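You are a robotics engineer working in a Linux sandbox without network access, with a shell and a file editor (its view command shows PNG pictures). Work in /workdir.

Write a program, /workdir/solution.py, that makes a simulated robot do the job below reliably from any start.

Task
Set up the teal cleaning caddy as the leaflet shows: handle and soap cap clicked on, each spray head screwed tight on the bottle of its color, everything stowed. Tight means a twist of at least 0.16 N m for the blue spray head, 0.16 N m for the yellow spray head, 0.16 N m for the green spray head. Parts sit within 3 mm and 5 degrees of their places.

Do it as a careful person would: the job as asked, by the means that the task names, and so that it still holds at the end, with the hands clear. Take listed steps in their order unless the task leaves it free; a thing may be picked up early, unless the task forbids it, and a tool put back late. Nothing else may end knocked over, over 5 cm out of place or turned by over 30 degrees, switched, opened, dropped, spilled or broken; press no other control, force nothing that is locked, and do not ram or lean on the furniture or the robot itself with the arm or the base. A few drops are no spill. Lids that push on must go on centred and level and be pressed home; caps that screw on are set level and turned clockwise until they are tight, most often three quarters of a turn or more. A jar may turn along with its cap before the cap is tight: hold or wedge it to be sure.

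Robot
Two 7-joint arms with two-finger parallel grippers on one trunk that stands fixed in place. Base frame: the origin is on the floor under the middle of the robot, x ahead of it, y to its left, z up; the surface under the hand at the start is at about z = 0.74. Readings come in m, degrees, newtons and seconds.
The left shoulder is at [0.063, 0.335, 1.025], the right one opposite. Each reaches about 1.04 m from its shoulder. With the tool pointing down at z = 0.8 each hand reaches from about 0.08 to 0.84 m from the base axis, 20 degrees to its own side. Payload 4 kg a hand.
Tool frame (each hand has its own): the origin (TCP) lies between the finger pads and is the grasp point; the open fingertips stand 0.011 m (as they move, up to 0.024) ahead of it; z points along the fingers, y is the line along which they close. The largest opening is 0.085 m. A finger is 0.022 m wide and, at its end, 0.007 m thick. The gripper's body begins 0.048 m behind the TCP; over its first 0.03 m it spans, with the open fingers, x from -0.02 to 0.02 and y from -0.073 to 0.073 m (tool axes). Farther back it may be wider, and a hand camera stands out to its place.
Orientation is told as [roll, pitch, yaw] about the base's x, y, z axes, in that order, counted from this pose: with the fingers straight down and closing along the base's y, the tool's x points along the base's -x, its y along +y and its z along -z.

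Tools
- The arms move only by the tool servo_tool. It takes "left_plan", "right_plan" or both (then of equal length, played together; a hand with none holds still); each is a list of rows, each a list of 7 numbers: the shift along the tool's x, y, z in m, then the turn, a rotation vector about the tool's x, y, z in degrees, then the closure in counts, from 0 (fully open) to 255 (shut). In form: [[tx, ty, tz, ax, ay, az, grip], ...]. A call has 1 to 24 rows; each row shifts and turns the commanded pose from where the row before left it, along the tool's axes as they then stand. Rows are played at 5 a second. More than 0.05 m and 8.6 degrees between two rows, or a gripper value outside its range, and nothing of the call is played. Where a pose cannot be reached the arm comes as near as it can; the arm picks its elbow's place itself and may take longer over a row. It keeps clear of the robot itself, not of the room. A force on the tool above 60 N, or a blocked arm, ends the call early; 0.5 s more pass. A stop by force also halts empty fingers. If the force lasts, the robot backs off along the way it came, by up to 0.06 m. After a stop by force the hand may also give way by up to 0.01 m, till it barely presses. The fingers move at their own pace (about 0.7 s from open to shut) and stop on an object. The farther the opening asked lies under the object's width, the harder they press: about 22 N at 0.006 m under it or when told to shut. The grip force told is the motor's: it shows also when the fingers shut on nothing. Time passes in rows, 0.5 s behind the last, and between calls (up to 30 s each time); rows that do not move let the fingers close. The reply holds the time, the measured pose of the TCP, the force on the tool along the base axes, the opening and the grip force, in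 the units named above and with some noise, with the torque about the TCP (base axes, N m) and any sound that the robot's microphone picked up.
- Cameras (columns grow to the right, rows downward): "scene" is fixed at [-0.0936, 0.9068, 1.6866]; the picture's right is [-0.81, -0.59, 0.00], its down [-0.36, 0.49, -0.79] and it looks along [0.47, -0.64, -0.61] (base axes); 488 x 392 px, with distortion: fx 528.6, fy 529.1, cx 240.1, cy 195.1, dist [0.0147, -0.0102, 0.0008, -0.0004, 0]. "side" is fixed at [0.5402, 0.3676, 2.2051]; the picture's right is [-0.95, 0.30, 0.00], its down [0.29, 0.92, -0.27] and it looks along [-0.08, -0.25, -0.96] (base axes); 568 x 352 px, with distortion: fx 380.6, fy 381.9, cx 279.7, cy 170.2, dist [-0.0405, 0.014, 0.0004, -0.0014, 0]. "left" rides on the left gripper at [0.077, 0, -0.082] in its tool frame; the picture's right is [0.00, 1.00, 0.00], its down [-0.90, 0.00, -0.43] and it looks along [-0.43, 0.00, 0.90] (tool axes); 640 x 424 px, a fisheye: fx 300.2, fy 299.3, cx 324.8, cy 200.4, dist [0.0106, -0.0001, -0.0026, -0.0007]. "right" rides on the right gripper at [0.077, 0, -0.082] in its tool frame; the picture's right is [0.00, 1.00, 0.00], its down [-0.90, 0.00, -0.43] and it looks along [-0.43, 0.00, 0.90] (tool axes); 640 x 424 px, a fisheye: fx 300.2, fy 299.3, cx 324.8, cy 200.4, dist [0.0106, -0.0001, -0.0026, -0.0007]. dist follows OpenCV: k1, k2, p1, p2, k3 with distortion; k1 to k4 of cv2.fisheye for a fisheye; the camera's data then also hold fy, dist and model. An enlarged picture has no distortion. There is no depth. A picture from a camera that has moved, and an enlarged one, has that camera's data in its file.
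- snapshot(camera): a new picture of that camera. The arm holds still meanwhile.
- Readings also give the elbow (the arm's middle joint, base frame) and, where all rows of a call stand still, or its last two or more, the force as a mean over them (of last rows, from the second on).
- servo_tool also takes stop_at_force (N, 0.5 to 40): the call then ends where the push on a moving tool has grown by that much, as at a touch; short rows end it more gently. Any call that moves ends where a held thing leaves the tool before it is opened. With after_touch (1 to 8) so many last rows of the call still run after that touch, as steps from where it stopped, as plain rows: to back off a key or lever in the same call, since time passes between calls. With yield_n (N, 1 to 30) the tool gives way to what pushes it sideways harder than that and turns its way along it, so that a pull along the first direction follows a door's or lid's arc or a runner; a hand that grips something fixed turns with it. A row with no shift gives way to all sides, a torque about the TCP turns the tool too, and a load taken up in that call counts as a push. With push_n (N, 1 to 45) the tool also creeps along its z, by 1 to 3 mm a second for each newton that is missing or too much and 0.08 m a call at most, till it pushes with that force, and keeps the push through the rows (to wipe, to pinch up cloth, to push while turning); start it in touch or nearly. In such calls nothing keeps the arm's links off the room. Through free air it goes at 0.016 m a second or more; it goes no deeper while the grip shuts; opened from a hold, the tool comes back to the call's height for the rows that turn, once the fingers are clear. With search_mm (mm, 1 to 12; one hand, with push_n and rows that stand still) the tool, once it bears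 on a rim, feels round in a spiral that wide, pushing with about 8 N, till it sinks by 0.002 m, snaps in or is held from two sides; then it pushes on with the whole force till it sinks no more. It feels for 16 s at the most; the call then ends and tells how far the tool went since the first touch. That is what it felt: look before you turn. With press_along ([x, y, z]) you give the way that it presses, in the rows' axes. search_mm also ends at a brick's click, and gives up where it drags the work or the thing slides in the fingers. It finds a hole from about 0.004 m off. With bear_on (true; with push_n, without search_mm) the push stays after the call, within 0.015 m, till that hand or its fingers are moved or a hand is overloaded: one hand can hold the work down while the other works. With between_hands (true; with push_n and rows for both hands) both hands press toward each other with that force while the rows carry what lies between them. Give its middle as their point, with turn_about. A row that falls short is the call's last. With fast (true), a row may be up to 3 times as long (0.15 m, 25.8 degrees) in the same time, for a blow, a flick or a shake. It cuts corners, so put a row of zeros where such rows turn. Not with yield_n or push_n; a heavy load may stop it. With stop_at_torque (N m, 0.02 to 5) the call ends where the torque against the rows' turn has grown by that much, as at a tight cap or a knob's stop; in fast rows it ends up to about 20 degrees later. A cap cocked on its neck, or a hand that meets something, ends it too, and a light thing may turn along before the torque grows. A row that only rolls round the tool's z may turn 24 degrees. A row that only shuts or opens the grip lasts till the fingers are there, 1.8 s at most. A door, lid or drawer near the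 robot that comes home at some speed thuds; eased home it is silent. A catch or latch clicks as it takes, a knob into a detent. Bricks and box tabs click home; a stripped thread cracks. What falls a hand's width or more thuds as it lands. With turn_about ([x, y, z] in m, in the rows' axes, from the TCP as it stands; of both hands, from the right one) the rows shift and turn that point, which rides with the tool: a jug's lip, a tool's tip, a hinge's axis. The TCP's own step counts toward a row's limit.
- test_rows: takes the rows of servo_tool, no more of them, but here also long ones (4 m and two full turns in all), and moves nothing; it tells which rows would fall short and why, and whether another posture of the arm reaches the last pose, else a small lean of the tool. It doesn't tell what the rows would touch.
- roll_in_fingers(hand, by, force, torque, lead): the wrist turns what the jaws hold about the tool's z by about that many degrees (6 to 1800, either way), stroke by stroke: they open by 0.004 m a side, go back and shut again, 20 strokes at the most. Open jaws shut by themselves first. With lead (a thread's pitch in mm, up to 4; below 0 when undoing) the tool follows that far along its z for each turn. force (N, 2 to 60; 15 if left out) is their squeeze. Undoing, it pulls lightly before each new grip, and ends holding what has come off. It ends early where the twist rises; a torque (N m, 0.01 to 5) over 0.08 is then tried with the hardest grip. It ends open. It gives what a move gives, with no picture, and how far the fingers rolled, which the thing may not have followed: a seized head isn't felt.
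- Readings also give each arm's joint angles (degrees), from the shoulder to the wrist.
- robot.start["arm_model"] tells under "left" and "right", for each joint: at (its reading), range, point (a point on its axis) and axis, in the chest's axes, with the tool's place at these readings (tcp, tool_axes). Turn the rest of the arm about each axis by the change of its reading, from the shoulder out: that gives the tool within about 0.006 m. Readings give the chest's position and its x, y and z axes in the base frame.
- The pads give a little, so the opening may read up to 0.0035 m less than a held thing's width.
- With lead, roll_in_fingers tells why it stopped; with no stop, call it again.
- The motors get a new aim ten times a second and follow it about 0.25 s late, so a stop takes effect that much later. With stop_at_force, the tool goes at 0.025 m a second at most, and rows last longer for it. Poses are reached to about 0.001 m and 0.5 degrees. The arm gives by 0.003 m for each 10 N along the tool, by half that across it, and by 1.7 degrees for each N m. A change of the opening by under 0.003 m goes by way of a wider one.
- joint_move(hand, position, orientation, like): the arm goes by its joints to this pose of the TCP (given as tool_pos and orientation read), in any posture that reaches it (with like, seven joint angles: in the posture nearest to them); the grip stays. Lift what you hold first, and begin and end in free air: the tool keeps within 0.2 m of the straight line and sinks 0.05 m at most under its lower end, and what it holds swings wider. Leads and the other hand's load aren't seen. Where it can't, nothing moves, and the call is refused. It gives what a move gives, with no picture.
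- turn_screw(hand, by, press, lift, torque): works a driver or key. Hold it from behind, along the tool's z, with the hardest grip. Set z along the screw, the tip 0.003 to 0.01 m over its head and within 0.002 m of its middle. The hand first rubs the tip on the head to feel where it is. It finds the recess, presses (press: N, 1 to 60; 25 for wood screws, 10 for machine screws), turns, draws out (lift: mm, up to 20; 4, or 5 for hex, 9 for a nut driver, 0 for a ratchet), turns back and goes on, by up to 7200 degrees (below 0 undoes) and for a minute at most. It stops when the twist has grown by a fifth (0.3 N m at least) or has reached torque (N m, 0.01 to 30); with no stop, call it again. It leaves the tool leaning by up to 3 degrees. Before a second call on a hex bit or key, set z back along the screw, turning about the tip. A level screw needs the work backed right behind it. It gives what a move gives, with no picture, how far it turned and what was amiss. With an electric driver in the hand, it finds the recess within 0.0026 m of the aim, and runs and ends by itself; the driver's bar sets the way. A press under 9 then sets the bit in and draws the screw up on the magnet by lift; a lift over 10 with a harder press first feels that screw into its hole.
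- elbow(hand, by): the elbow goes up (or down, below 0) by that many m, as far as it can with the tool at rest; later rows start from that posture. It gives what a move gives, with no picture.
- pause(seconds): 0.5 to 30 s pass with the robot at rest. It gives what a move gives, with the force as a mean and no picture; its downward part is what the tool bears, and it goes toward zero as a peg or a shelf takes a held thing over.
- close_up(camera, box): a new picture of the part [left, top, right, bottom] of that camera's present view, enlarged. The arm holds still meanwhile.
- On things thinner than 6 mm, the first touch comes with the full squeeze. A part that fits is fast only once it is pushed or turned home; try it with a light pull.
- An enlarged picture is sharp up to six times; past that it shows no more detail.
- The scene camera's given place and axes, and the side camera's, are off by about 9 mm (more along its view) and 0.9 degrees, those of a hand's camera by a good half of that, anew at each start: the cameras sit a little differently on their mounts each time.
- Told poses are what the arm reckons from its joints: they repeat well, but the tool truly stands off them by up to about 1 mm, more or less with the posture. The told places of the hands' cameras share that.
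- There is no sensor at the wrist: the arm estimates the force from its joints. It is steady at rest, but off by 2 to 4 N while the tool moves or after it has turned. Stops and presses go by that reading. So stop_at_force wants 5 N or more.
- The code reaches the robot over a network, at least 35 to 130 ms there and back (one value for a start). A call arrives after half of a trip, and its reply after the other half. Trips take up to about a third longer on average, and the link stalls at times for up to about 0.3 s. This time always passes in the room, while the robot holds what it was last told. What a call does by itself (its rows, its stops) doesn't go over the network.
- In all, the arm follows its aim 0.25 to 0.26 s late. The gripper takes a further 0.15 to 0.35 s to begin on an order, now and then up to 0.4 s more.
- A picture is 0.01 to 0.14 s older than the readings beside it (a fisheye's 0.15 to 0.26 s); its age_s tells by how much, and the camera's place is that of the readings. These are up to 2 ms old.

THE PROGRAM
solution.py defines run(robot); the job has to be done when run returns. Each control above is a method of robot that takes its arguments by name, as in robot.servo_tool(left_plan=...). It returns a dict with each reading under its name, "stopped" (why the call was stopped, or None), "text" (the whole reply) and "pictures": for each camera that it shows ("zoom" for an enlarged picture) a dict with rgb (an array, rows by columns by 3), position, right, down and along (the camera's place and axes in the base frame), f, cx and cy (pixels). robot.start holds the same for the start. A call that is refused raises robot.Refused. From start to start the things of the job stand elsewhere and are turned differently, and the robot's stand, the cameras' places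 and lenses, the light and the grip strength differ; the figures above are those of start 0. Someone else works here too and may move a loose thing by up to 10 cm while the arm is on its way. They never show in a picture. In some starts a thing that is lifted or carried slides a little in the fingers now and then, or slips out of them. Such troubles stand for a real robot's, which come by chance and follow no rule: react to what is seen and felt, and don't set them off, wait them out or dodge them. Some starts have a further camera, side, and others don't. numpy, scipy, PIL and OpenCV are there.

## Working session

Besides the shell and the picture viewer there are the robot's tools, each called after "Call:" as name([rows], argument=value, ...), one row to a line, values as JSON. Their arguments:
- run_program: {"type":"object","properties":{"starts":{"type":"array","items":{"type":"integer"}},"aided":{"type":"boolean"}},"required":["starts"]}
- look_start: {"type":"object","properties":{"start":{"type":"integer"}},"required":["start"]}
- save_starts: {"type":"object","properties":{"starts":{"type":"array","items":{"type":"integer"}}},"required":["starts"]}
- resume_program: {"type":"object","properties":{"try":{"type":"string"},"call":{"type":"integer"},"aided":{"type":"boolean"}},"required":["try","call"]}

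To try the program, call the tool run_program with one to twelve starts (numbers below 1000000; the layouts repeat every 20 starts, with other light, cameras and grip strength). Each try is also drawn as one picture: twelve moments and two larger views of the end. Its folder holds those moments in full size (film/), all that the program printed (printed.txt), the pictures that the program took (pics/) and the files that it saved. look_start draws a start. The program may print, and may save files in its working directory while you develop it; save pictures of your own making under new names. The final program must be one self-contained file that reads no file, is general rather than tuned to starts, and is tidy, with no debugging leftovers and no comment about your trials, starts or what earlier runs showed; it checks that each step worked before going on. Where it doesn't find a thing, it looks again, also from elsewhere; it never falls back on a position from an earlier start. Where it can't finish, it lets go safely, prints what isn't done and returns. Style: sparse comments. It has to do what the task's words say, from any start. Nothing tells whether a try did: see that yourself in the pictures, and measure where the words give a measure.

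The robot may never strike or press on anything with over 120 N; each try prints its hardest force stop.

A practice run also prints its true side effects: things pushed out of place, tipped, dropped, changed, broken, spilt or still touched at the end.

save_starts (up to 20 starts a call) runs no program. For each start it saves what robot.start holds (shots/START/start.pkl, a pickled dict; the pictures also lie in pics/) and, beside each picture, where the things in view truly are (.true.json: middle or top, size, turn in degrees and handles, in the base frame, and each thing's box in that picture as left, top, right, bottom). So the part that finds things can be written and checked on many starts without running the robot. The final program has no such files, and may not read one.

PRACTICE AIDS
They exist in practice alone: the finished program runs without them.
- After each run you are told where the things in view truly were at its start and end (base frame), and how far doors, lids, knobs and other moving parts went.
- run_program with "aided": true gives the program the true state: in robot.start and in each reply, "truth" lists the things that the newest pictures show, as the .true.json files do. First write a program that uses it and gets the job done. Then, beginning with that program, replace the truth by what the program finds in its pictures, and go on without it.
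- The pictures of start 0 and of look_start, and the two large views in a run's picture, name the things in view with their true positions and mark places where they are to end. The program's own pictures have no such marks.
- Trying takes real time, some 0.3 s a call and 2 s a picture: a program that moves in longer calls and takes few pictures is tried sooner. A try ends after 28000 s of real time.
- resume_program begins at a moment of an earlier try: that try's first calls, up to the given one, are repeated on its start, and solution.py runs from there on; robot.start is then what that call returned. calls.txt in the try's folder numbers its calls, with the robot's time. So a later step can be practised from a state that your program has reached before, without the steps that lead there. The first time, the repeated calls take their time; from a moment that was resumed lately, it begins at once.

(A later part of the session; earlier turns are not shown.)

```bash
cd /workdir && cat build.sh && wc -l src/* && ls dev runs | head -150
```

```text
#!/bin/sh
# build.sh [extra files]: solution.py = src/[a-x]_*.py + extras
cd /workdir; cat src/[a-x]_*.py "$@" > solution.py; python3 -m py_compile solution.py && wc -l solution.py
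  318 src/a_shapes.py
  401 src/b_vision.py
  176 src/c_hand.py
  207 src/d_plan.py
   80 src/e_scene.py
  341 src/f_job.py
  120 src/z_debug.py
 1643 total
dev:
_r.py
cal.pkl
e1.py
e2.py
e3.py
e4.py
ed.py
fing.py
geo.py
geo2.pkl
geo5.pkl
geo5.py
last.sh
lay.py
lg.sh
lib0.py
lib1.py
m_right.png
m_scene.png
mont.py
off.py
p1.py
p2.py
p3.py
prof.py
prof2.py
q1.py
q2.py
q3.py
q4.py
q5.pkl
q5.py
q6.py
q7.py
rect.py
resume.py
rv.py
sheet.py
t.png
t1.py
t10.py
t11.py
t12.py
t13.py
t14.py
t15.py
t16.py
t17.py
t2.py
t3.py
t4.py
t5.py
t6.py
t7.py
t8.py
t9.py
tones.pkl
v2.py
x1.py
x2.py

runs:
002_start0
003_start0
003_start1
003_start10
003_start11
003_start2
003_start3
003_start4
003_start5
003_start6
003_start7
003_start8
003_start9
004_start0
005_start2
006_start2
007_start2
008_start2
009_start2
010_start2
011_start2
012_start2
013_start2
014_start5
015_start5
016_start20
016_start21
016_start22
016_start23
016_start24
016_start25
016_start27
016_start28
016_start29
016_start31
016_start32
016_start36
017_start40
017_start42
017_start43
017_start46
017_start47
017_start48
017_start50
017_start53
017_start54
017_start55
017_start56
017_start58
018_start43
018_start48
019_start2
020_start2
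021_start2
022_start2
023_start2
024_start2
025_start61
025_start63
025_start64
025_start65
```

```bash
cd /workdir && cat src/f_job.py && cat dev/x2.py
```

```text
# ---------------------------------------------------------------- the job

STATIONS = ((0.38, 0.38, 1.13, 130, 0), (0.62, 0.2, 1.13, 130, 12), (0.6, 0.3, 1.12, 20, 0))
PARTS = ("handle", *[f"{c} {part}" for part in ("bottle", "head") for c in COLOURS], "dryer box", "eraser", "soap",
         "soap cap", "bag roll", "brush")
CLICKING = ("handle", "soap cap")
THREAD_PITCH, THREAD_DEPTH = 0.003, 0.006
LIGHT_PUSH, FIRM_PUSH, TWIST = 10, 40, 0.18
MOST_TRIES = 4


class Missing(Trouble):
    def __init__(self, thing):
        super().__init__(f"the {thing.name} isn't where it was")
        self.thing = thing


class Job:
    def __init__(self, robot):
        self.robot, self.scene = robot, None
        self.hands = [Hand(robot, name) for name in ("left", "right")]
        self.busy, self.fast, self.faint = None, set(), set()

    # ---- getting about

    def partner(self, hand):
        return self.hands[hand is self.hands[0]]

    def travel(self, hand, goal):
        hand.follow(plan_route(hand, goal, self.scene.obstacles(hand.load) + [self.partner(hand).body]))

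    def park(self, hand):
        goal = hand.station(0.42, 0.52 if hand.side > 0 else max(self.scene.area[2] + 0.07, -0.52), 1.15, 0)
        self.travel(hand, goal)
        if abs(hand.joints[2]) > 30:
            hand.swing(goal)
        if hand is self.busy:
            self.busy = None

    def call_on(self, hand):
        if self.busy and (self.busy is not hand or abs(hand.joints[2]) > 60):
            self.park(self.busy)
        self.busy = hand

    # ---- looking

    def look(self, hand):
        return self.scene.bound(hand.look())

    def survey(self):
        views = []
        for hand in self.hands:
            own, way = [View(self.robot.start["pictures"][hand.name], hand)], np.copysign(1, hand.roll)
            for x, y, z, roll, pitch in STATIONS:
                hand.swing(hand.station(x, hand.side * y, z, way * roll, pitch))
                own.append(hand.look())
            find_mount(own)
            views += own
        scene = self.scene = Scene(views)
        for name in SEARCH_ORDER:
            if not scene.seek(name, scene.area, views):
                raise Trouble(f"the {name} isn't to be seen")
            if name == "caddy":
                caddy = scene.things[name]
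                adjust(views, {caddy: resting(caddy)}, [], (3, 2, 2), self.hands)
            if name == "green head":
                scene.add_racks()
        for hand in self.hands:
            self.park(hand)

    def look_around(self, target, count):
        """Yields views of a spot from different sides, taken by a hand that is free."""
        taken = []
        for _ in range(count):
            options = []
            for hand, away, bearing in itertools.product(self.hands, (0.16, 0.26, 0.4, 0.55), range(0, 360, 15)):
                tool = facing(target, away, 1.14, bearing)
                alike = sum(max(0, 1 - abs(wrap(bearing - other)) / 80) for other in taken)
                cost = strain(hand, tool, 0) + 3 * away + 4 * alike + 0.7 * (hand is not self.busy) + 4 * bool(hand.load)
                options.append((cost, (hand, tool, bearing)))
            _, (hand, tool, bearing) = cheapest(
                options, lambda choice: (crowding(room(choice[1], FULL_OPENING, self.scene.obstacles(), (0,), 0.05) - 0.038), choice))
            self.call_on(hand)
            self.travel(hand, tool)
            taken.append(bearing)
            yield self.look(hand)

    def find(self, thing):
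        """Seeks a thing that isn't where it was: nearby first, then all over the table."""
        scene, before, views = self.scene, thing.pose, []
        for view in self.look_around(np.r_[thing.place[:2], TABLE + 0.05], 4):
            views.append(view)
            if len(views) > 1 and scene.seek(thing.name, around(thing, 0.14), views):
                if gap(before, thing.pose)[0] < 0.003:
                    self.faint.add(thing.name)
                return
        for y in (-0.35, 0, 0.35):
            views += self.look_around(np.array([0.55, y, TABLE]), 2)
        if not scene.seek(thing.name, scene.area, views):
            raise Trouble(f"the {thing.name} isn't to be seen")

    def confirm(self, thing, view):
        """Measures a thing, and makes sure that it is about where it was thought to be."""
        before, least = thing.pose, THERE.get(thing.name, 0.3) * (0.6 if thing.name in self.faint else 1)
        if self.scene.measure(thing, [view], least)[0] < least:
            raise Missing(thing)
        shift, turn = gap(before, thing.pose)
        if shift > 0.008 or turn > 6:
            raise Trouble(f"the {thing.name} has moved")

    def inspect(self, hand):
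        """Shows the load to the other hand's camera, and measures how it sits in the fingers."""
        watcher, load = self.partner(hand), hand.load
        upright = frame((0.48, 0.05 * hand.side, 0.96 - load.shape.corners[:, 2].min()))
        tools = [upright @ spin(turn) @ hand.grasp for turn in range(0, 360, 5)]
        self.call_on(hand)
        self.travel(hand, min(tools, key=lambda tool: strain(hand, tool, 0) - 8 * abs(tool[1, 1])))
        self.travel(watcher, watcher.within_reach(facing(load.middle, 0.32, load.middle[2] + 0.1, 90 * hand.side)))
        own, across, fingers = self.look(hand), watcher.look(), hand.body
        self.park(watcher)
        adjust([across], {fingers: (hand.pose, (0.0015,) * 3 + (0.01,) * 3)}, [load], (4, 2, 2))
        across.tool = hand.pose @ inv(fingers.pose) @ across.tool
        pose, score = fit_held(load, hand.pads, [own, across], [hand.body])
        if score > 0.25:
            load.pose, hand.grasp = pose, inv(pose) @ hand.pose
        return score

    # ---- taking and putting

    def take(self, thing, plan):
        hand, grasp = plan.hand, inv(thing.pose) @ plan.tool
        rise = hover_over(thing, plan.tool)
        self.call_on(hand)
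        hand.closure = closure_for(plan.opening)
        self.travel(hand, raised(plan.tool, rise))
        self.confirm(thing, self.look(hand))
        hand.play([raised(thing.pose @ grasp, rise)])
        if hand.feel(thing.pose @ grasp, 10):
            raise Trouble(f"the hand met something on its way to the {thing.name}")
        hand.follow([thing.pose @ grasp])
        self.confirm(thing, self.look(hand))
        if gap(thing.pose @ grasp, hand.aim)[0] > 0.0015:
            hand.move(thing.pose @ grasp)
        hand.pinch(plan.width, 12) if thing.name == "dryer box" else hand.jaws(0)
        if abs(hand.width - plan.width) > 0.004:
            raise Trouble(f"the grip on the {thing.name} failed")
        off = carry(inv(hand.pose), (thing.pose @ grasp)[:3, 3]) * (1, 0, 1)
        hand.load, hand.grasp = thing, plan.grasp @ frame(-off)
        thing.pose = hand.pose @ inv(hand.grasp)
        self.scene.seats.pop(thing.name, None)

    def release(self, hand, host, seat):
        """Lets go of the load, which sits on the host, and looks whether it stays there."""
        thing, hand.load, hand.grasp, scene = hand.load, None, DOWN, self.scene
        scene.seats[thing.name] = host, seat
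        scene.settle()
        hand.jaws(hand.width + 0.007)
        hand.move(raised(hand.aim, hover_over(thing, hand.aim)))
        view = self.look(hand)
        scene.measure(scene.things["caddy"], [view])
        scene.measure(thing, [view])

    def put(self, hand, host, seat, entry):
        thing, scene = hand.load, self.scene
        stops = [UP * (entry + HOVER), UP * (entry + 0.006)]
        if kind(thing.name) == "head":
            stops = [(0.006, 0, entry + 0.012), UP * 0.016]

        def tool_at(stop):
            return host.pose @ seat @ frame(stop) @ hand.grasp

        self.call_on(hand)
        self.travel(hand, hand.within_reach(tool_at(stops[0])))
        for stop, onward in zip(stops, (stops[1], -0.003 * UP)):
            hand.follow([hand.aim])
            view = self.look(hand)
            self.confirm(scene.things["caddy"], view)
            if host.name != "caddy":
                scene.measure(host, [view])
            self.check_load(hand, view)
            hand.move(hand.within_reach(tool_at(stop)))
            hand.sounds = ""
            if hand.feel(tool_at(onward)) and stop is stops[0]:
                raise Trouble(f"the {thing.name} met something")
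        home = tool_at((0, 0, 0))
        if thing.name in CLICKING:
            self.press_home(hand, home)
        short = hand.pose[2, 3] - home[2, 3]
        hand.play([raised(home, short)])
        log('  short %.1f' % (1000 * short))
        if short > 0.0065:
            raise Trouble(f"the {thing.name} didn't go home")
        self.release(hand, host, seat if thing.shape.repeat else place_of(thing.name).seat)

    def check_load(self, hand, view):
        if hand.lost_load():
            raise Trouble(f"the {hand.load.name} slipped out")
        if view and has_slid(hand.held, view, hand.load, self.scene.others(hand.load)):
            hand.held = view
            raise Trouble(f"the {hand.load.name} has slid")

    def press_home(self, hand, home):
        for force in (10, 20, 32):
            short = hand.pose[2, 3] - home[2, 3]
            if "snap" not in hand.sounds and short < 0.01:
                hand.press(raised(home, short), force)
        if "snap" in hand.sounds or hand.pose[2, 3] - home[2, 3] < 0.001:
            self.fast.add(hand.load.name)

    # ---- the steps

    def fit(self, name):
        scene, place = self.scene, place_of(name)
        thing, host = scene.things[name], scene.things[place.host]
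        hand = next((hand for hand in self.hands if hand.load is thing), None)
        if not hand:
            lift = {"head": 0.108, "handle": 0.04}.get(kind(name), 0.02)
            _, plan = plan_move(self.hands, thing, host, place, lift, scene.obstacles(thing))
            if not plan:
                raise Trouble(f"no way to take the {name} to its place")
            self.take(thing, plan)
            hand, seat = plan.hand, plan.seat
            hand.held = self.look(hand)
            hand.move(raised(hand.aim, lift))
            return self.put(hand, host, seat, place.entry)
        self.check_load(hand, None)
        self.inspect(hand)
        options = seat_options(hand, thing, hand.grasp, host, place)
        _, seat = best_seat(options, thing, hand.grasp, hand.width, host, scene.obstacles(thing))
        if seat is None:
            raise Trouble(f"no way to set the {name} in its place")
        self.put(hand, host, seat, place.entry)

    def stroke(self, hand, axis, start, end, force, **options):
        """Turns the head about the axis, bearing down on it. Tells what stopped it, if anything."""
        turns = np.linspace(start, end, int(abs(end - start) / (15 if options.get("fast") else 3)) + 2)
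        sinking = THREAD_PITCH / 360 * (0 < force < FIRM_PUSH)
        poses = [hand.pressing(raised(axis, sinking * (turn - start)) @ spin(turn) @ hand.grasp, force) for turn in turns]
        if gap(hand.aim, poses[0])[0] > 0.001:
            poses = glide(hand.aim, poses[0], stride=0.008) + poses
        return hand.play(poses + poses[-1:], **options)

    def tighten(self, name):
        """Works the head like a ratchet: pressed down, the bottle stands; lifted, it turns back with the head."""
        scene, place = self.scene, place_of(name)
        head, bottle = scene.things[name], scene.things[place.host]
        _, found = plan_turning(self.hands, head, bottle, scene.obstacles(head))
        if not found:
            raise Trouble(f"no way to turn the {name}")
        plan, (low, high) = found
        self.take(head, plan)
        hand, touch = plan.hand, (bottle.pose @ place.seat)[2, 3]
        well = scene.things["caddy"].pose @ place_of(bottle.name).seat

        def turn(end, force=0, rise=0.0, **options):
            axis = raised(bottle.pose, head.place[2] - bottle.place[2] + rise) @ spin(-90)
            return self.stroke(hand, axis, nozzle_turn(head, bottle), end, force, **options)

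        def wind_to(end):
            height = head.place[2]
            scene.shift(bottle, well)
            turn(end, rise=0.004, fast=True)
            head.pose = raised(head.pose, height - head.place[2])

        turn(high, fast=True)
        owed, tight = 840, False
        for _ in range(30):
            depth, now = touch - head.place[2], nozzle_turn(head, bottle)
            if now - low < min(45, (high - low) / 2):
                wind_to(high)
            elif owed > 0:
                end = max(low, now - max(owed, 30))
                turn(end, LIGHT_PUSH if owed > 400 and depth < THREAD_DEPTH / 2 else FIRM_PUSH, fast=True)
                owed -= now - end + 1
            else:
                wind_to(min(high, low + 60))
                now = nozzle_turn(head, bottle)
                turn(now, FIRM_PUSH)
                tight = turn(max(low, now - 40), FIRM_PUSH, stop_at_torque=TWIST) and depth > 0.8 * THREAD_DEPTH
                if tight:
                    break
                owed = 180
        end = np.clip(0, low, high)
        wind_to(end)
        turn(end)
        if tight:
            self.fast.add(name)
        self.release(hand, bottle, raised(place.seat, head.place[2] - touch) @ spin(end - 90))
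        if not tight:
            raise Trouble(f"the {name} didn't get tight")

    def recover(self, trouble):
        hand = self.busy
        if hand:
            dropped = hand.load if hand.load and hand.lost_load() else None
            if dropped:
                hand.load, hand.grasp = None, DOWN
                trouble = Missing(dropped)
            if not hand.load and hand.squeeze > 3:
                hand.jaws(hand.width + 0.012)
            hand.aim = hand.pose
            hand.move(hand.within_reach(raised(hand.pose, 0.07)))
        if isinstance(trouble, Missing):
            self.find(trouble.thing)

    def steps_left(self):
        for name in PARTS:
            if name not in self.scene.seats:
                yield self.fit, name
            elif kind(name) == "head" and name not in self.fast:
                yield self.tighten, name

    def run(self):
        self.survey()
        tries = collections.Counter()

        def open_to(step):
            host = place_of(step[1]).host
            return tries[step] < MOST_TRIES and (host == "caddy" or host in self.scene.seats)

        while step := next(filter(open_to, self.steps_left()), None):
            tries[step] += 1
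            try:
                step[0](step[1])
            except Trouble as trouble:
                try:
                    self.recover(trouble)
                except Trouble:
                    tries[step] = MOST_TRIES
                if tries[step] == MOST_TRIES and any(hand.load for hand in self.hands):
                    break
        self.park(self.busy)


def run(robot):
    try:
        Job(robot).run()
    except Trouble as trouble:
        print(f"Not done: {trouble}")

import random
def _collect(self):
    self.survey(); sc = self.scene; rnd = random.Random(int(1e5 * sc.things['caddy'].place[0]))
    full = sc.things['caddy'].place[1] > 0.035
    keep = ['handle', 'blue bottle', 'yellow bottle', 'green bottle', 'blue head'] if full else []
    order = keep + [n for n in (PARTS if full else PARTS[::-1]) if n not in keep]
    for name in order:
        if name in keep:
            for k in range(3):
                try:
                    if name not in sc.seats: self.fit(name)
                    if 'head' in name: self.tighten(name)
                    break
                except Trouble as t:
                    try: self.recover(t)
                    except Trouble: break
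            continue
        try:
            log('DROPTEST', name)
            thing = sc.things[name]; place = place_of(name); caddy = sc.things['caddy']
            host = Thing(place.host, caddy.pose @ place_of(place.host).seat) if place.host != 'caddy' else caddy
            lift = {"head": 0.108, "handle": 0.04}.get(kind(name), 0.02)
            _, plan = plan_move(self.hands, thing, host, place, lift, sc.obstacles(thing))
            if not plan: continue
            self.take(thing, plan); hand = plan.hand; hand.move(raised(hand.aim, lift))
            high = rnd.random() < 0.4
            globals()['CARRYING'] = (0.955, 1.03) if high else (0.83, 0.865, 0.9, 0.93, 0.96, 1.03)
            path = plan_route(hand, hand.within_reach(host.pose @ plan.seat @ frame(UP * (place.entry + HOVER)) @ hand.grasp), sc.obstacles(thing) + [self.partner(hand).body])
            k = int(len(path) * rnd.uniform(0.05, 0.75))
            hand.play(path[:k + 1]); hand.closure = closure_for(hand.width + 0.01); hand.play(path[k:k + 5])
            at = thing.middle; log('DROPPED', name, 'high' if high else 'low', 'frac %.2f' % (k / len(path)), 1000 * at, 'lowest', round(1000 * carry(thing.pose, thing.shape.corners)[:, 2].min()))
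            hand.load, hand.grasp = None, DOWN; del sc.things[name]; hand.aim = hand.pose
            hand.move(hand.within_reach(raised(hand.pose, 0.07)))
            for v in self.look_around(np.r_[at[:2], TABLE + 0.03], 4): pass
            t = SPY.truth.get(TRUE[name]); log('LANDED', name, 1000 * (np.array(t['centre']) - np.r_[at[:2], TABLE]), 'tilt', t['tilt'])
        except Trouble as t:
            hand = self.busy
            if hand.load: sc.things.pop(hand.load.name, None)
            hand.load, hand.grasp = None, DOWN; hand.jaws(0.06); hand.aim = hand.pose
            try: hand.move(hand.within_reach(raised(hand.pose, 0.07)))
            except Trouble: pass
Job.run = _collect
```

```bash
cd /workdir && cat src/a_shapes.py
```

```text
"""Sets up the cleaning caddy as its leaflet shows.

Everything on the table is modelled as a few convex, coloured pieces. The same models serve to find
things in the hand cameras' pictures, to measure them, and to keep the hands and their loads clear.
"""
import collections
import functools
import itertools

import cv2
import numpy as np
from scipy.ndimage import gaussian_filter1d, maximum_filter1d
from scipy.spatial import ConvexHull
from scipy.spatial.transform import Rotation

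TABLE = 0.74
UP = np.array([0.0, 0.0, 1.0])
norm, inv = np.linalg.norm, np.linalg.inv


# ---------------------------------------------------------------- poses (4 x 4, metres and degrees)

def frame(position=(0, 0, 0), turn=(0, 0, 0)):
    pose = np.eye(4)
    pose[:3, :3] = Rotation.from_rotvec(turn, degrees=True).as_matrix()
    pose[:3, 3] = position
    return pose


def spin(angle):
    return frame(turn=(0, 0, angle))


def raised(pose, by):
    return frame(UP * by) @ pose


def turned(pose, turn, about):
    return frame(about, turn) @ frame(-np.asarray(about)) @ pose


def carry(pose, points):
    return points @ pose[:3, :3].T + pose[:3, 3]


def turn_of(pose):
    return Rotation.from_matrix(pose[:3, :3]).as_rotvec(degrees=True)


def unit(v):
    return v / (norm(v, axis=-1, keepdims=True) + 1e-12)


def bearing_of(v):
    return np.degrees(np.arctan2(v[1], v[0]))


def angle_between(a, b):
    return np.degrees(np.arccos(np.clip(unit(a) @ unit(b), -1, 1)))


def wrap(angle):
    return (angle + 180) % 360 - 180


def lean_and_yaw(pose):
    lean = unit(np.cross(UP, pose[:3, 2])) * angle_between(pose[:3, 2], UP)
    return lean, bearing_of((frame(turn=-lean) @ pose)[:, 0])


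def gap(a, b):
    return norm(a[:3, 3] - b[:3, 3]), norm(turn_of(inv(a) @ b))


DOWN = frame(turn=(0, 180, 0))


# ---------------------------------------------------------------- shapes (given in mm)

def lathe(*rings, at=(0, 0), sides=28):
    around = np.linspace(0, 2 * np.pi, sides, endpoint=False)
    return [(at[0] + r * np.cos(a), at[1] + r * np.sin(a), z) for z, r in rings for a in around]


def block(x, y, z, bevel=0):
    spans = [(-s, s) if np.isscalar(s) else s for s in (x, y, z)]
    inset = [[(lo + bevel * (i != k), hi - bevel * (i != k)) for i, (lo, hi) in enumerate(spans)] for k in range(3)]
    return list({corner for box in inset for corner in itertools.product(*box)})


def plate(half, *outline):
    return [(x, y, z) for x, z in outline for y in (-half, half)]


def mirrored(corners, axis=0):
    return [tuple(-v if i == axis else v for i, v in enumerate(c)) for c in corners]


class Piece:
    """A convex piece. A rough one hides and blocks things, but its outline isn't measured."""

    def __init__(self, colour, corners, rough=False):
        self.colour, self.rough = colour, rough
        self.corners = np.array(corners, float) / 1000
        self.hull = ConvexHull(self.corners)
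        planes = np.unique(self.hull.equations.round(7), axis=0)
        self.normals, self.offsets = planes[:, :3], planes[:, 3]
        self.low, self.high = self.corners.min(0), self.corners.max(0)

    def distance(self, points):
        return (points @ self.normals.T + self.offsets).max(1)

    def hit(self, origin, rays):
        slope = rays @ self.normals.T
        with np.errstate(divide="ignore", invalid="ignore"):
            along = -(self.normals @ origin + self.offsets) / slope
        enter = np.where(slope < 0, along, 0).max(1)
        leave = np.where(slope > 0, along, np.inf).min(1)
        return np.where(enter < leave, enter, np.inf)

    def scatter(self, spacing, rng):
        facets = self.corners[self.hull.simplices]
        area = norm(np.cross(facets[:, 1] - facets[:, 0], facets[:, 2] - facets[:, 0]), axis=1) / 2
        pick = rng.choice(len(area), int(area.sum() / spacing ** 2) + 60, p=area / area.sum())
        return np.einsum("ij,ijk->ik", rng.dirichlet([1, 1, 1], len(pick)), facets[pick]), self.hull.equations[pick, :3]


class Shape:
    """Pieces, and points spread over their outside. The shape repeats after a turn by repeat degrees about
    its z (0 if it is round). Marks are the rims of dark openings in a level face."""

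    def __init__(self, *pieces, repeat=0, spacing=0.004, marks=None, flat=False):
        self.pieces, self.repeat, self.marks, self.flat = pieces, repeat, marks, flat
        self.corners = np.concatenate([p.corners for p in pieces])
        self.middle = (self.corners.min(0) + self.corners.max(0)) / 2
        self.radius = norm(self.corners - self.middle, axis=1).max()
        self.top = self.corners[:, 2].max()
        rng = np.random.default_rng(0)
        points, normals = zip(*[p.scatter(spacing, rng) for p in pieces])
        owner = np.concatenate([np.full(len(p), i) for i, p in enumerate(points)])
        points, normals = np.concatenate(points), np.concatenate(normals)
        outside = rng.permutation(np.flatnonzero(self.distance(points + 0.001 * normals) > 0.0003))
        self.points, self.normals, self.owner = points[outside], normals[outside], owner[outside]
        self.skin = np.concatenate([self.points, self.corners])
        colours = np.array([p.colour for p in pieces])[self.owner]
        self.patches = {c: np.flatnonzero(colours == c) for c in sorted(set(colours) - {"any"})}

    def distance(self, points):
        return np.min([p.distance(points) for p in self.pieces], axis=0)


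ROUND_WELLS = {"blue bottle": (-82, 47, 28), "yellow bottle": (0, 47, 28), "green bottle": (82, 47, 28),
               "soap": (16, -50, 19.5), "bag roll": (63, -50, 18.5), "brush": (108, -50, 15.5)}
SQUARE_WELLS = {"dryer box": (-90, -50, 36.5, 16.5), "eraser": (-30, -50, 13.5, 26.5), "handle": (0, 0, 131, 3.4)}
DECK, FLOOR = 0.040, 0.004


def well_rims():
    """Points on the wells' rims, and the way from each into its well."""
    points, inward = [], []
    for x, y, r in ROUND_WELLS.values():
        for a in np.linspace(0, 2 * np.pi, int(r * 1.4), endpoint=False):
            points.append((x + r * np.cos(a), y + r * np.sin(a)))
            inward.append((-np.cos(a), -np.sin(a), 0))
    for x, y, w, h in SQUARE_WELLS.values():
        for nx, ny in ((0, 1), (0, -1), (1, 0), (-1, 0)):
            for t in np.linspace(-0.85, 0.85, int((w if ny else h) / 3.5)):
                points.append((x + w * (nx + abs(ny) * t), y + h * (ny + abs(nx) * t)))
                inward.append((-nx, -ny, 0))
    return np.c_[np.array(points) / 1000, np.full(len(points), DECK)], np.array(inward)


def caddy_shape():
    side = block(125, (87, 90), (50, 60), 1) + block(125, (86, 89), (0, 5), 1)
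    end = block((132, 135), 80, (50, 60), 1) + block((131, 134), 80, (0, 5), 1)
    posts = [Piece("teal", lathe((0, 6), (60, 6), at=(x, y), sides=8), True) for x in (-128, 128) for y in (-83, 83)]
    walls = [Piece("teal", c) for c in (side, mirrored(side, 1), end, mirrored(end))]
    return Shape(*walls, *posts, Piece("teal", block(132, 87, (0, 39.9))), repeat=360, spacing=0.008,
                 marks=well_rims())


def handle_shape():
    foot = plate(2, (129, 0), (131, 5), (131, 56), (128, 60), (75, 98))
    neck = plate(2, (75, 98), (69, 106), (67, 114))
    post = plate(2, (44, 114), (67, 114), (62, 148), (58, 156), (48, 161), (44, 161))
    return Shape(Piece("teal", foot + mirrored(foot)), Piece("teal", neck + mirrored(neck)), Piece("teal", post),
                 Piece("teal", mirrored(post)), Piece("teal", block(48, 7, (142, 161), 2.5)), repeat=180,
                 spacing=0.006, flat=True)


def bottle_shape(colour):
    return Shape(Piece("white", lathe((0, 24), (2, 26), (40, 26))), Piece(colour, lathe((40, 26.3), (53.5, 26.3))),
                 Piece("white", lathe((53.5, 26.3), (72.7, 26.3))), Piece(colour, lathe((72.7, 26.3), (86.3, 26.3))),
                 Piece("white", lathe((86.3, 26), (93, 26), (101, 23.5), (118, 13.5))),
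                 Piece("white", lathe((118, 13.5), (136, 13.5))))


def head_shape(colour):
    """The origin is the middle of the collar's lower rim; the nozzle points along -x."""
    hood = plate(9.7, (-41, 38), (-41, 55), (-38, 56), (3, 59.8), (24, 57.2), (27, 54.5), (26, 51), (14, 35), (-16, 35))
    hood += plate(8.3, (-38, 57.3), (3, 61), (23, 58.5))
    return Shape(Piece(colour, lathe((0, 17), (17, 17), (19, 15))),
                 Piece(colour, plate(9.7, (-13, 19), (13, 19), (14, 35), (-16, 35))), Piece(colour, hood),
                 Piece("white", block((-53, -41), 6.5, (40, 53), 1.5)),
                 Piece("white", plate(5.5, (-34, 37), (-25, 37), (-29, 10), (-39, -12), (-43, -11)), True),
                 Piece("any", lathe((0, 2), sides=6) + lathe((-100, 2), at=(-6, 0), sides=6), True), repeat=360)


def stand_shape():
    post = block(15, (109, 125), (0, 120))
    return Shape(*[Piece("wood", c, True) for c in (block(45, 125, (0, 8)), block(20, 125, (112, 119.5)), post,
                                                    mirrored(post, 1))], spacing=0.012)


def leaflet_shape():
    """A leaning board on a prop. It is known by its white foot and the bare table around that."""
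    def board(low, high):
        return [(x, -94 + 0.466 * z + d, z) for x in (-210, 210) for z in (low, high) for d in (0, 4)]

    beside = block((215, 265), (-110, -40), (0, 0.1))
    bare = [Piece("table", c, True) for c in (block(210, (-112, -97), (0, 0.1)), beside, mirrored(beside))]
    return Shape(Piece("white", board(0, 80)), Piece("any", board(80, 265) + block(205, (-85, 96), (0, 1)), True),
                 *bare, repeat=360, spacing=0.012, flat=True)


COLOURS = ("blue", "yellow", "green")
SHAPES = {
    "caddy": caddy_shape(),
    "leaflet": leaflet_shape(),
    "handle": handle_shape(),
    **{f"{c} head": head_shape(c) for c in COLOURS},
    **{f"{c} bottle": bottle_shape(c) for c in COLOURS},
    "dryer box": Shape(Piece("purple", block(35, 15, (0, 100), 0.4)), repeat=180),
    "soap": Shape(Piece("orange", lathe((0, 16), (2, 18), (29, 18))), Piece("cream", lathe((29, 18.3), (69, 18.3))),
                  Piece("orange", lathe((69, 18), (76, 18), (81, 16), (90, 9))),
                  Piece("orange", lathe((90, 9), (101, 9), (102, 8)))),
    "bag roll": Shape(Piece("black", lathe((0, 14.5), (2.5, 17), (31, 17))),
                      Piece("white", lathe((31, 17.3), (62, 17.3))),
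                      Piece("black", lathe((62, 16.8), (92, 16.8), (95, 14)))),
    "eraser": Shape(Piece("white", block(12, 25, (0, 95), 1.7)), repeat=180),
    "brush": Shape(Piece("wood", lathe((0, 12.5), (2, 14), (38, 14), (52, 11))),
                   Piece("wood", lathe((52, 11), (66, 17), (76, 17))),
                   Piece("bristle", lathe((76, 15), (98, 17.2)), True)),
    "soap cap": Shape(Piece("brown", lathe((0, 13), (18.5, 13), (20, 11.5))), spacing=0.0025),
    "stand": stand_shape(),
    "holder": Shape(Piece("wood", block(80, 32, (0, 5.5)), True), Piece("wood", block(80, 14, (0, 36)), True),
                    spacing=0.012),
}


def finger_reach(width):
    """How far the fingertips stand ahead of the TCP."""
    return np.sqrt(0.0575 ** 2 - (width / 2 - 0.0055) ** 2) - 0.033


@functools.lru_cache(maxsize=None)
def gripper_shape(opening, whole=True):
    """The hand in its tool frame, open by that many mm: the whole of it, or what its own camera sees."""
    h, tip = opening / 2, 1000 * finger_reach(opening / 1000)
    corner = [(6 + 5 * np.sin(a), 5 - 5 * np.cos(a)) for a in np.linspace(0, np.pi / 2, 5)] + [(11, 37)]
    pad = [(x, y, tip - behind) for y in (h, h + 7) for w, behind in corner for x in (-w, w)]
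    back = block(7, (h + 7, h + 7.5), (tip - 6, tip - 5)) + block(7, (h + 3, h + 17), (tip - 38, tip - 37))
    knuckle = block(14, (h + 1, h + 18), (tip - 40, tip - 38)) + block(10, (h + 22, h + 32), (tip - 56, tip - 45))
    link = block(20, (h + 2, h + 14), (tip - 50, tip - 39)) + block(20, (7, 20), (-82, -72))
    outer = block(10, (h + 20, h + 32), (tip - 56, tip - 50)) + block(10, (30, 62 + h / 7), (-92, -62 - h / 2))
    finger = [(pad, False), (back, True), (knuckle, True), (link, True), (outer, True)]
    body = [block(20, 38, (-80, -63)) + block(37, 42, (-140, -85)), lathe((-140, 46), (-340, 46), sides=10),
            block((78, 104), 19, (-116, -86)), block((40, 85), 14, (-150, -110))]
    return Shape(*[Piece("black", c, rough) for corners, rough in finger for c in (corners, mirrored(corners, 1))],
                 *[Piece("black", c, True) for c in (body if whole else body[:1])], spacing=0.007)


class Thing:
    def __init__(self, name, pose, shape=None):
        self.name, self.pose, self.shape = name, pose, shape or SHAPES[name]

    @property
    def place(self):
        return self.pose[:3, 3]

    @property
    def middle(self):
        return carry(self.pose, self.shape.middle)

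    @property
    def tilt(self):
        return angle_between(self.pose[:3, 2], UP)


def cast(origin, targets, things):
    """The first piece on each ray from origin through targets, with its distance and its thing."""
    rays = unit(targets - origin)
    depth = np.full(len(rays), np.inf)
    pieces, owners = np.full(len(rays), None), np.full(len(rays), None)
    for thing in things:
        to = thing.middle - origin
        near = np.flatnonzero(norm(to - np.maximum(rays @ to, 0)[:, None] * rays, axis=1) < thing.shape.radius)
        if len(near):
            start, local = carry(inv(thing.pose), origin), rays[near] @ thing.pose[:3, :3]
            for piece in thing.shape.pieces:
                along = piece.hit(start, local)
                first = along < depth[near]
                depth[near[first]], pieces[near[first]], owners[near[first]] = along[first], piece, thing
    return depth, pieces, owners


def clearance(points, things, enough):
    """The least distance from the points to the things and to the table, up to enough."""
    least = min(enough, points[:, 2].min() - TABLE)
    for thing in things:
        near = points[norm(points - thing.middle, axis=1) < thing.shape.radius + enough]
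        if len(near):
            near = carry(inv(thing.pose), near)
            for piece in thing.shape.pieces:
                close = near[((near > piece.low - enough) & (near < piece.high + enough)).all(1)]
                if len(close):
                    least = min(least, piece.distance(close).min())
    return least
```

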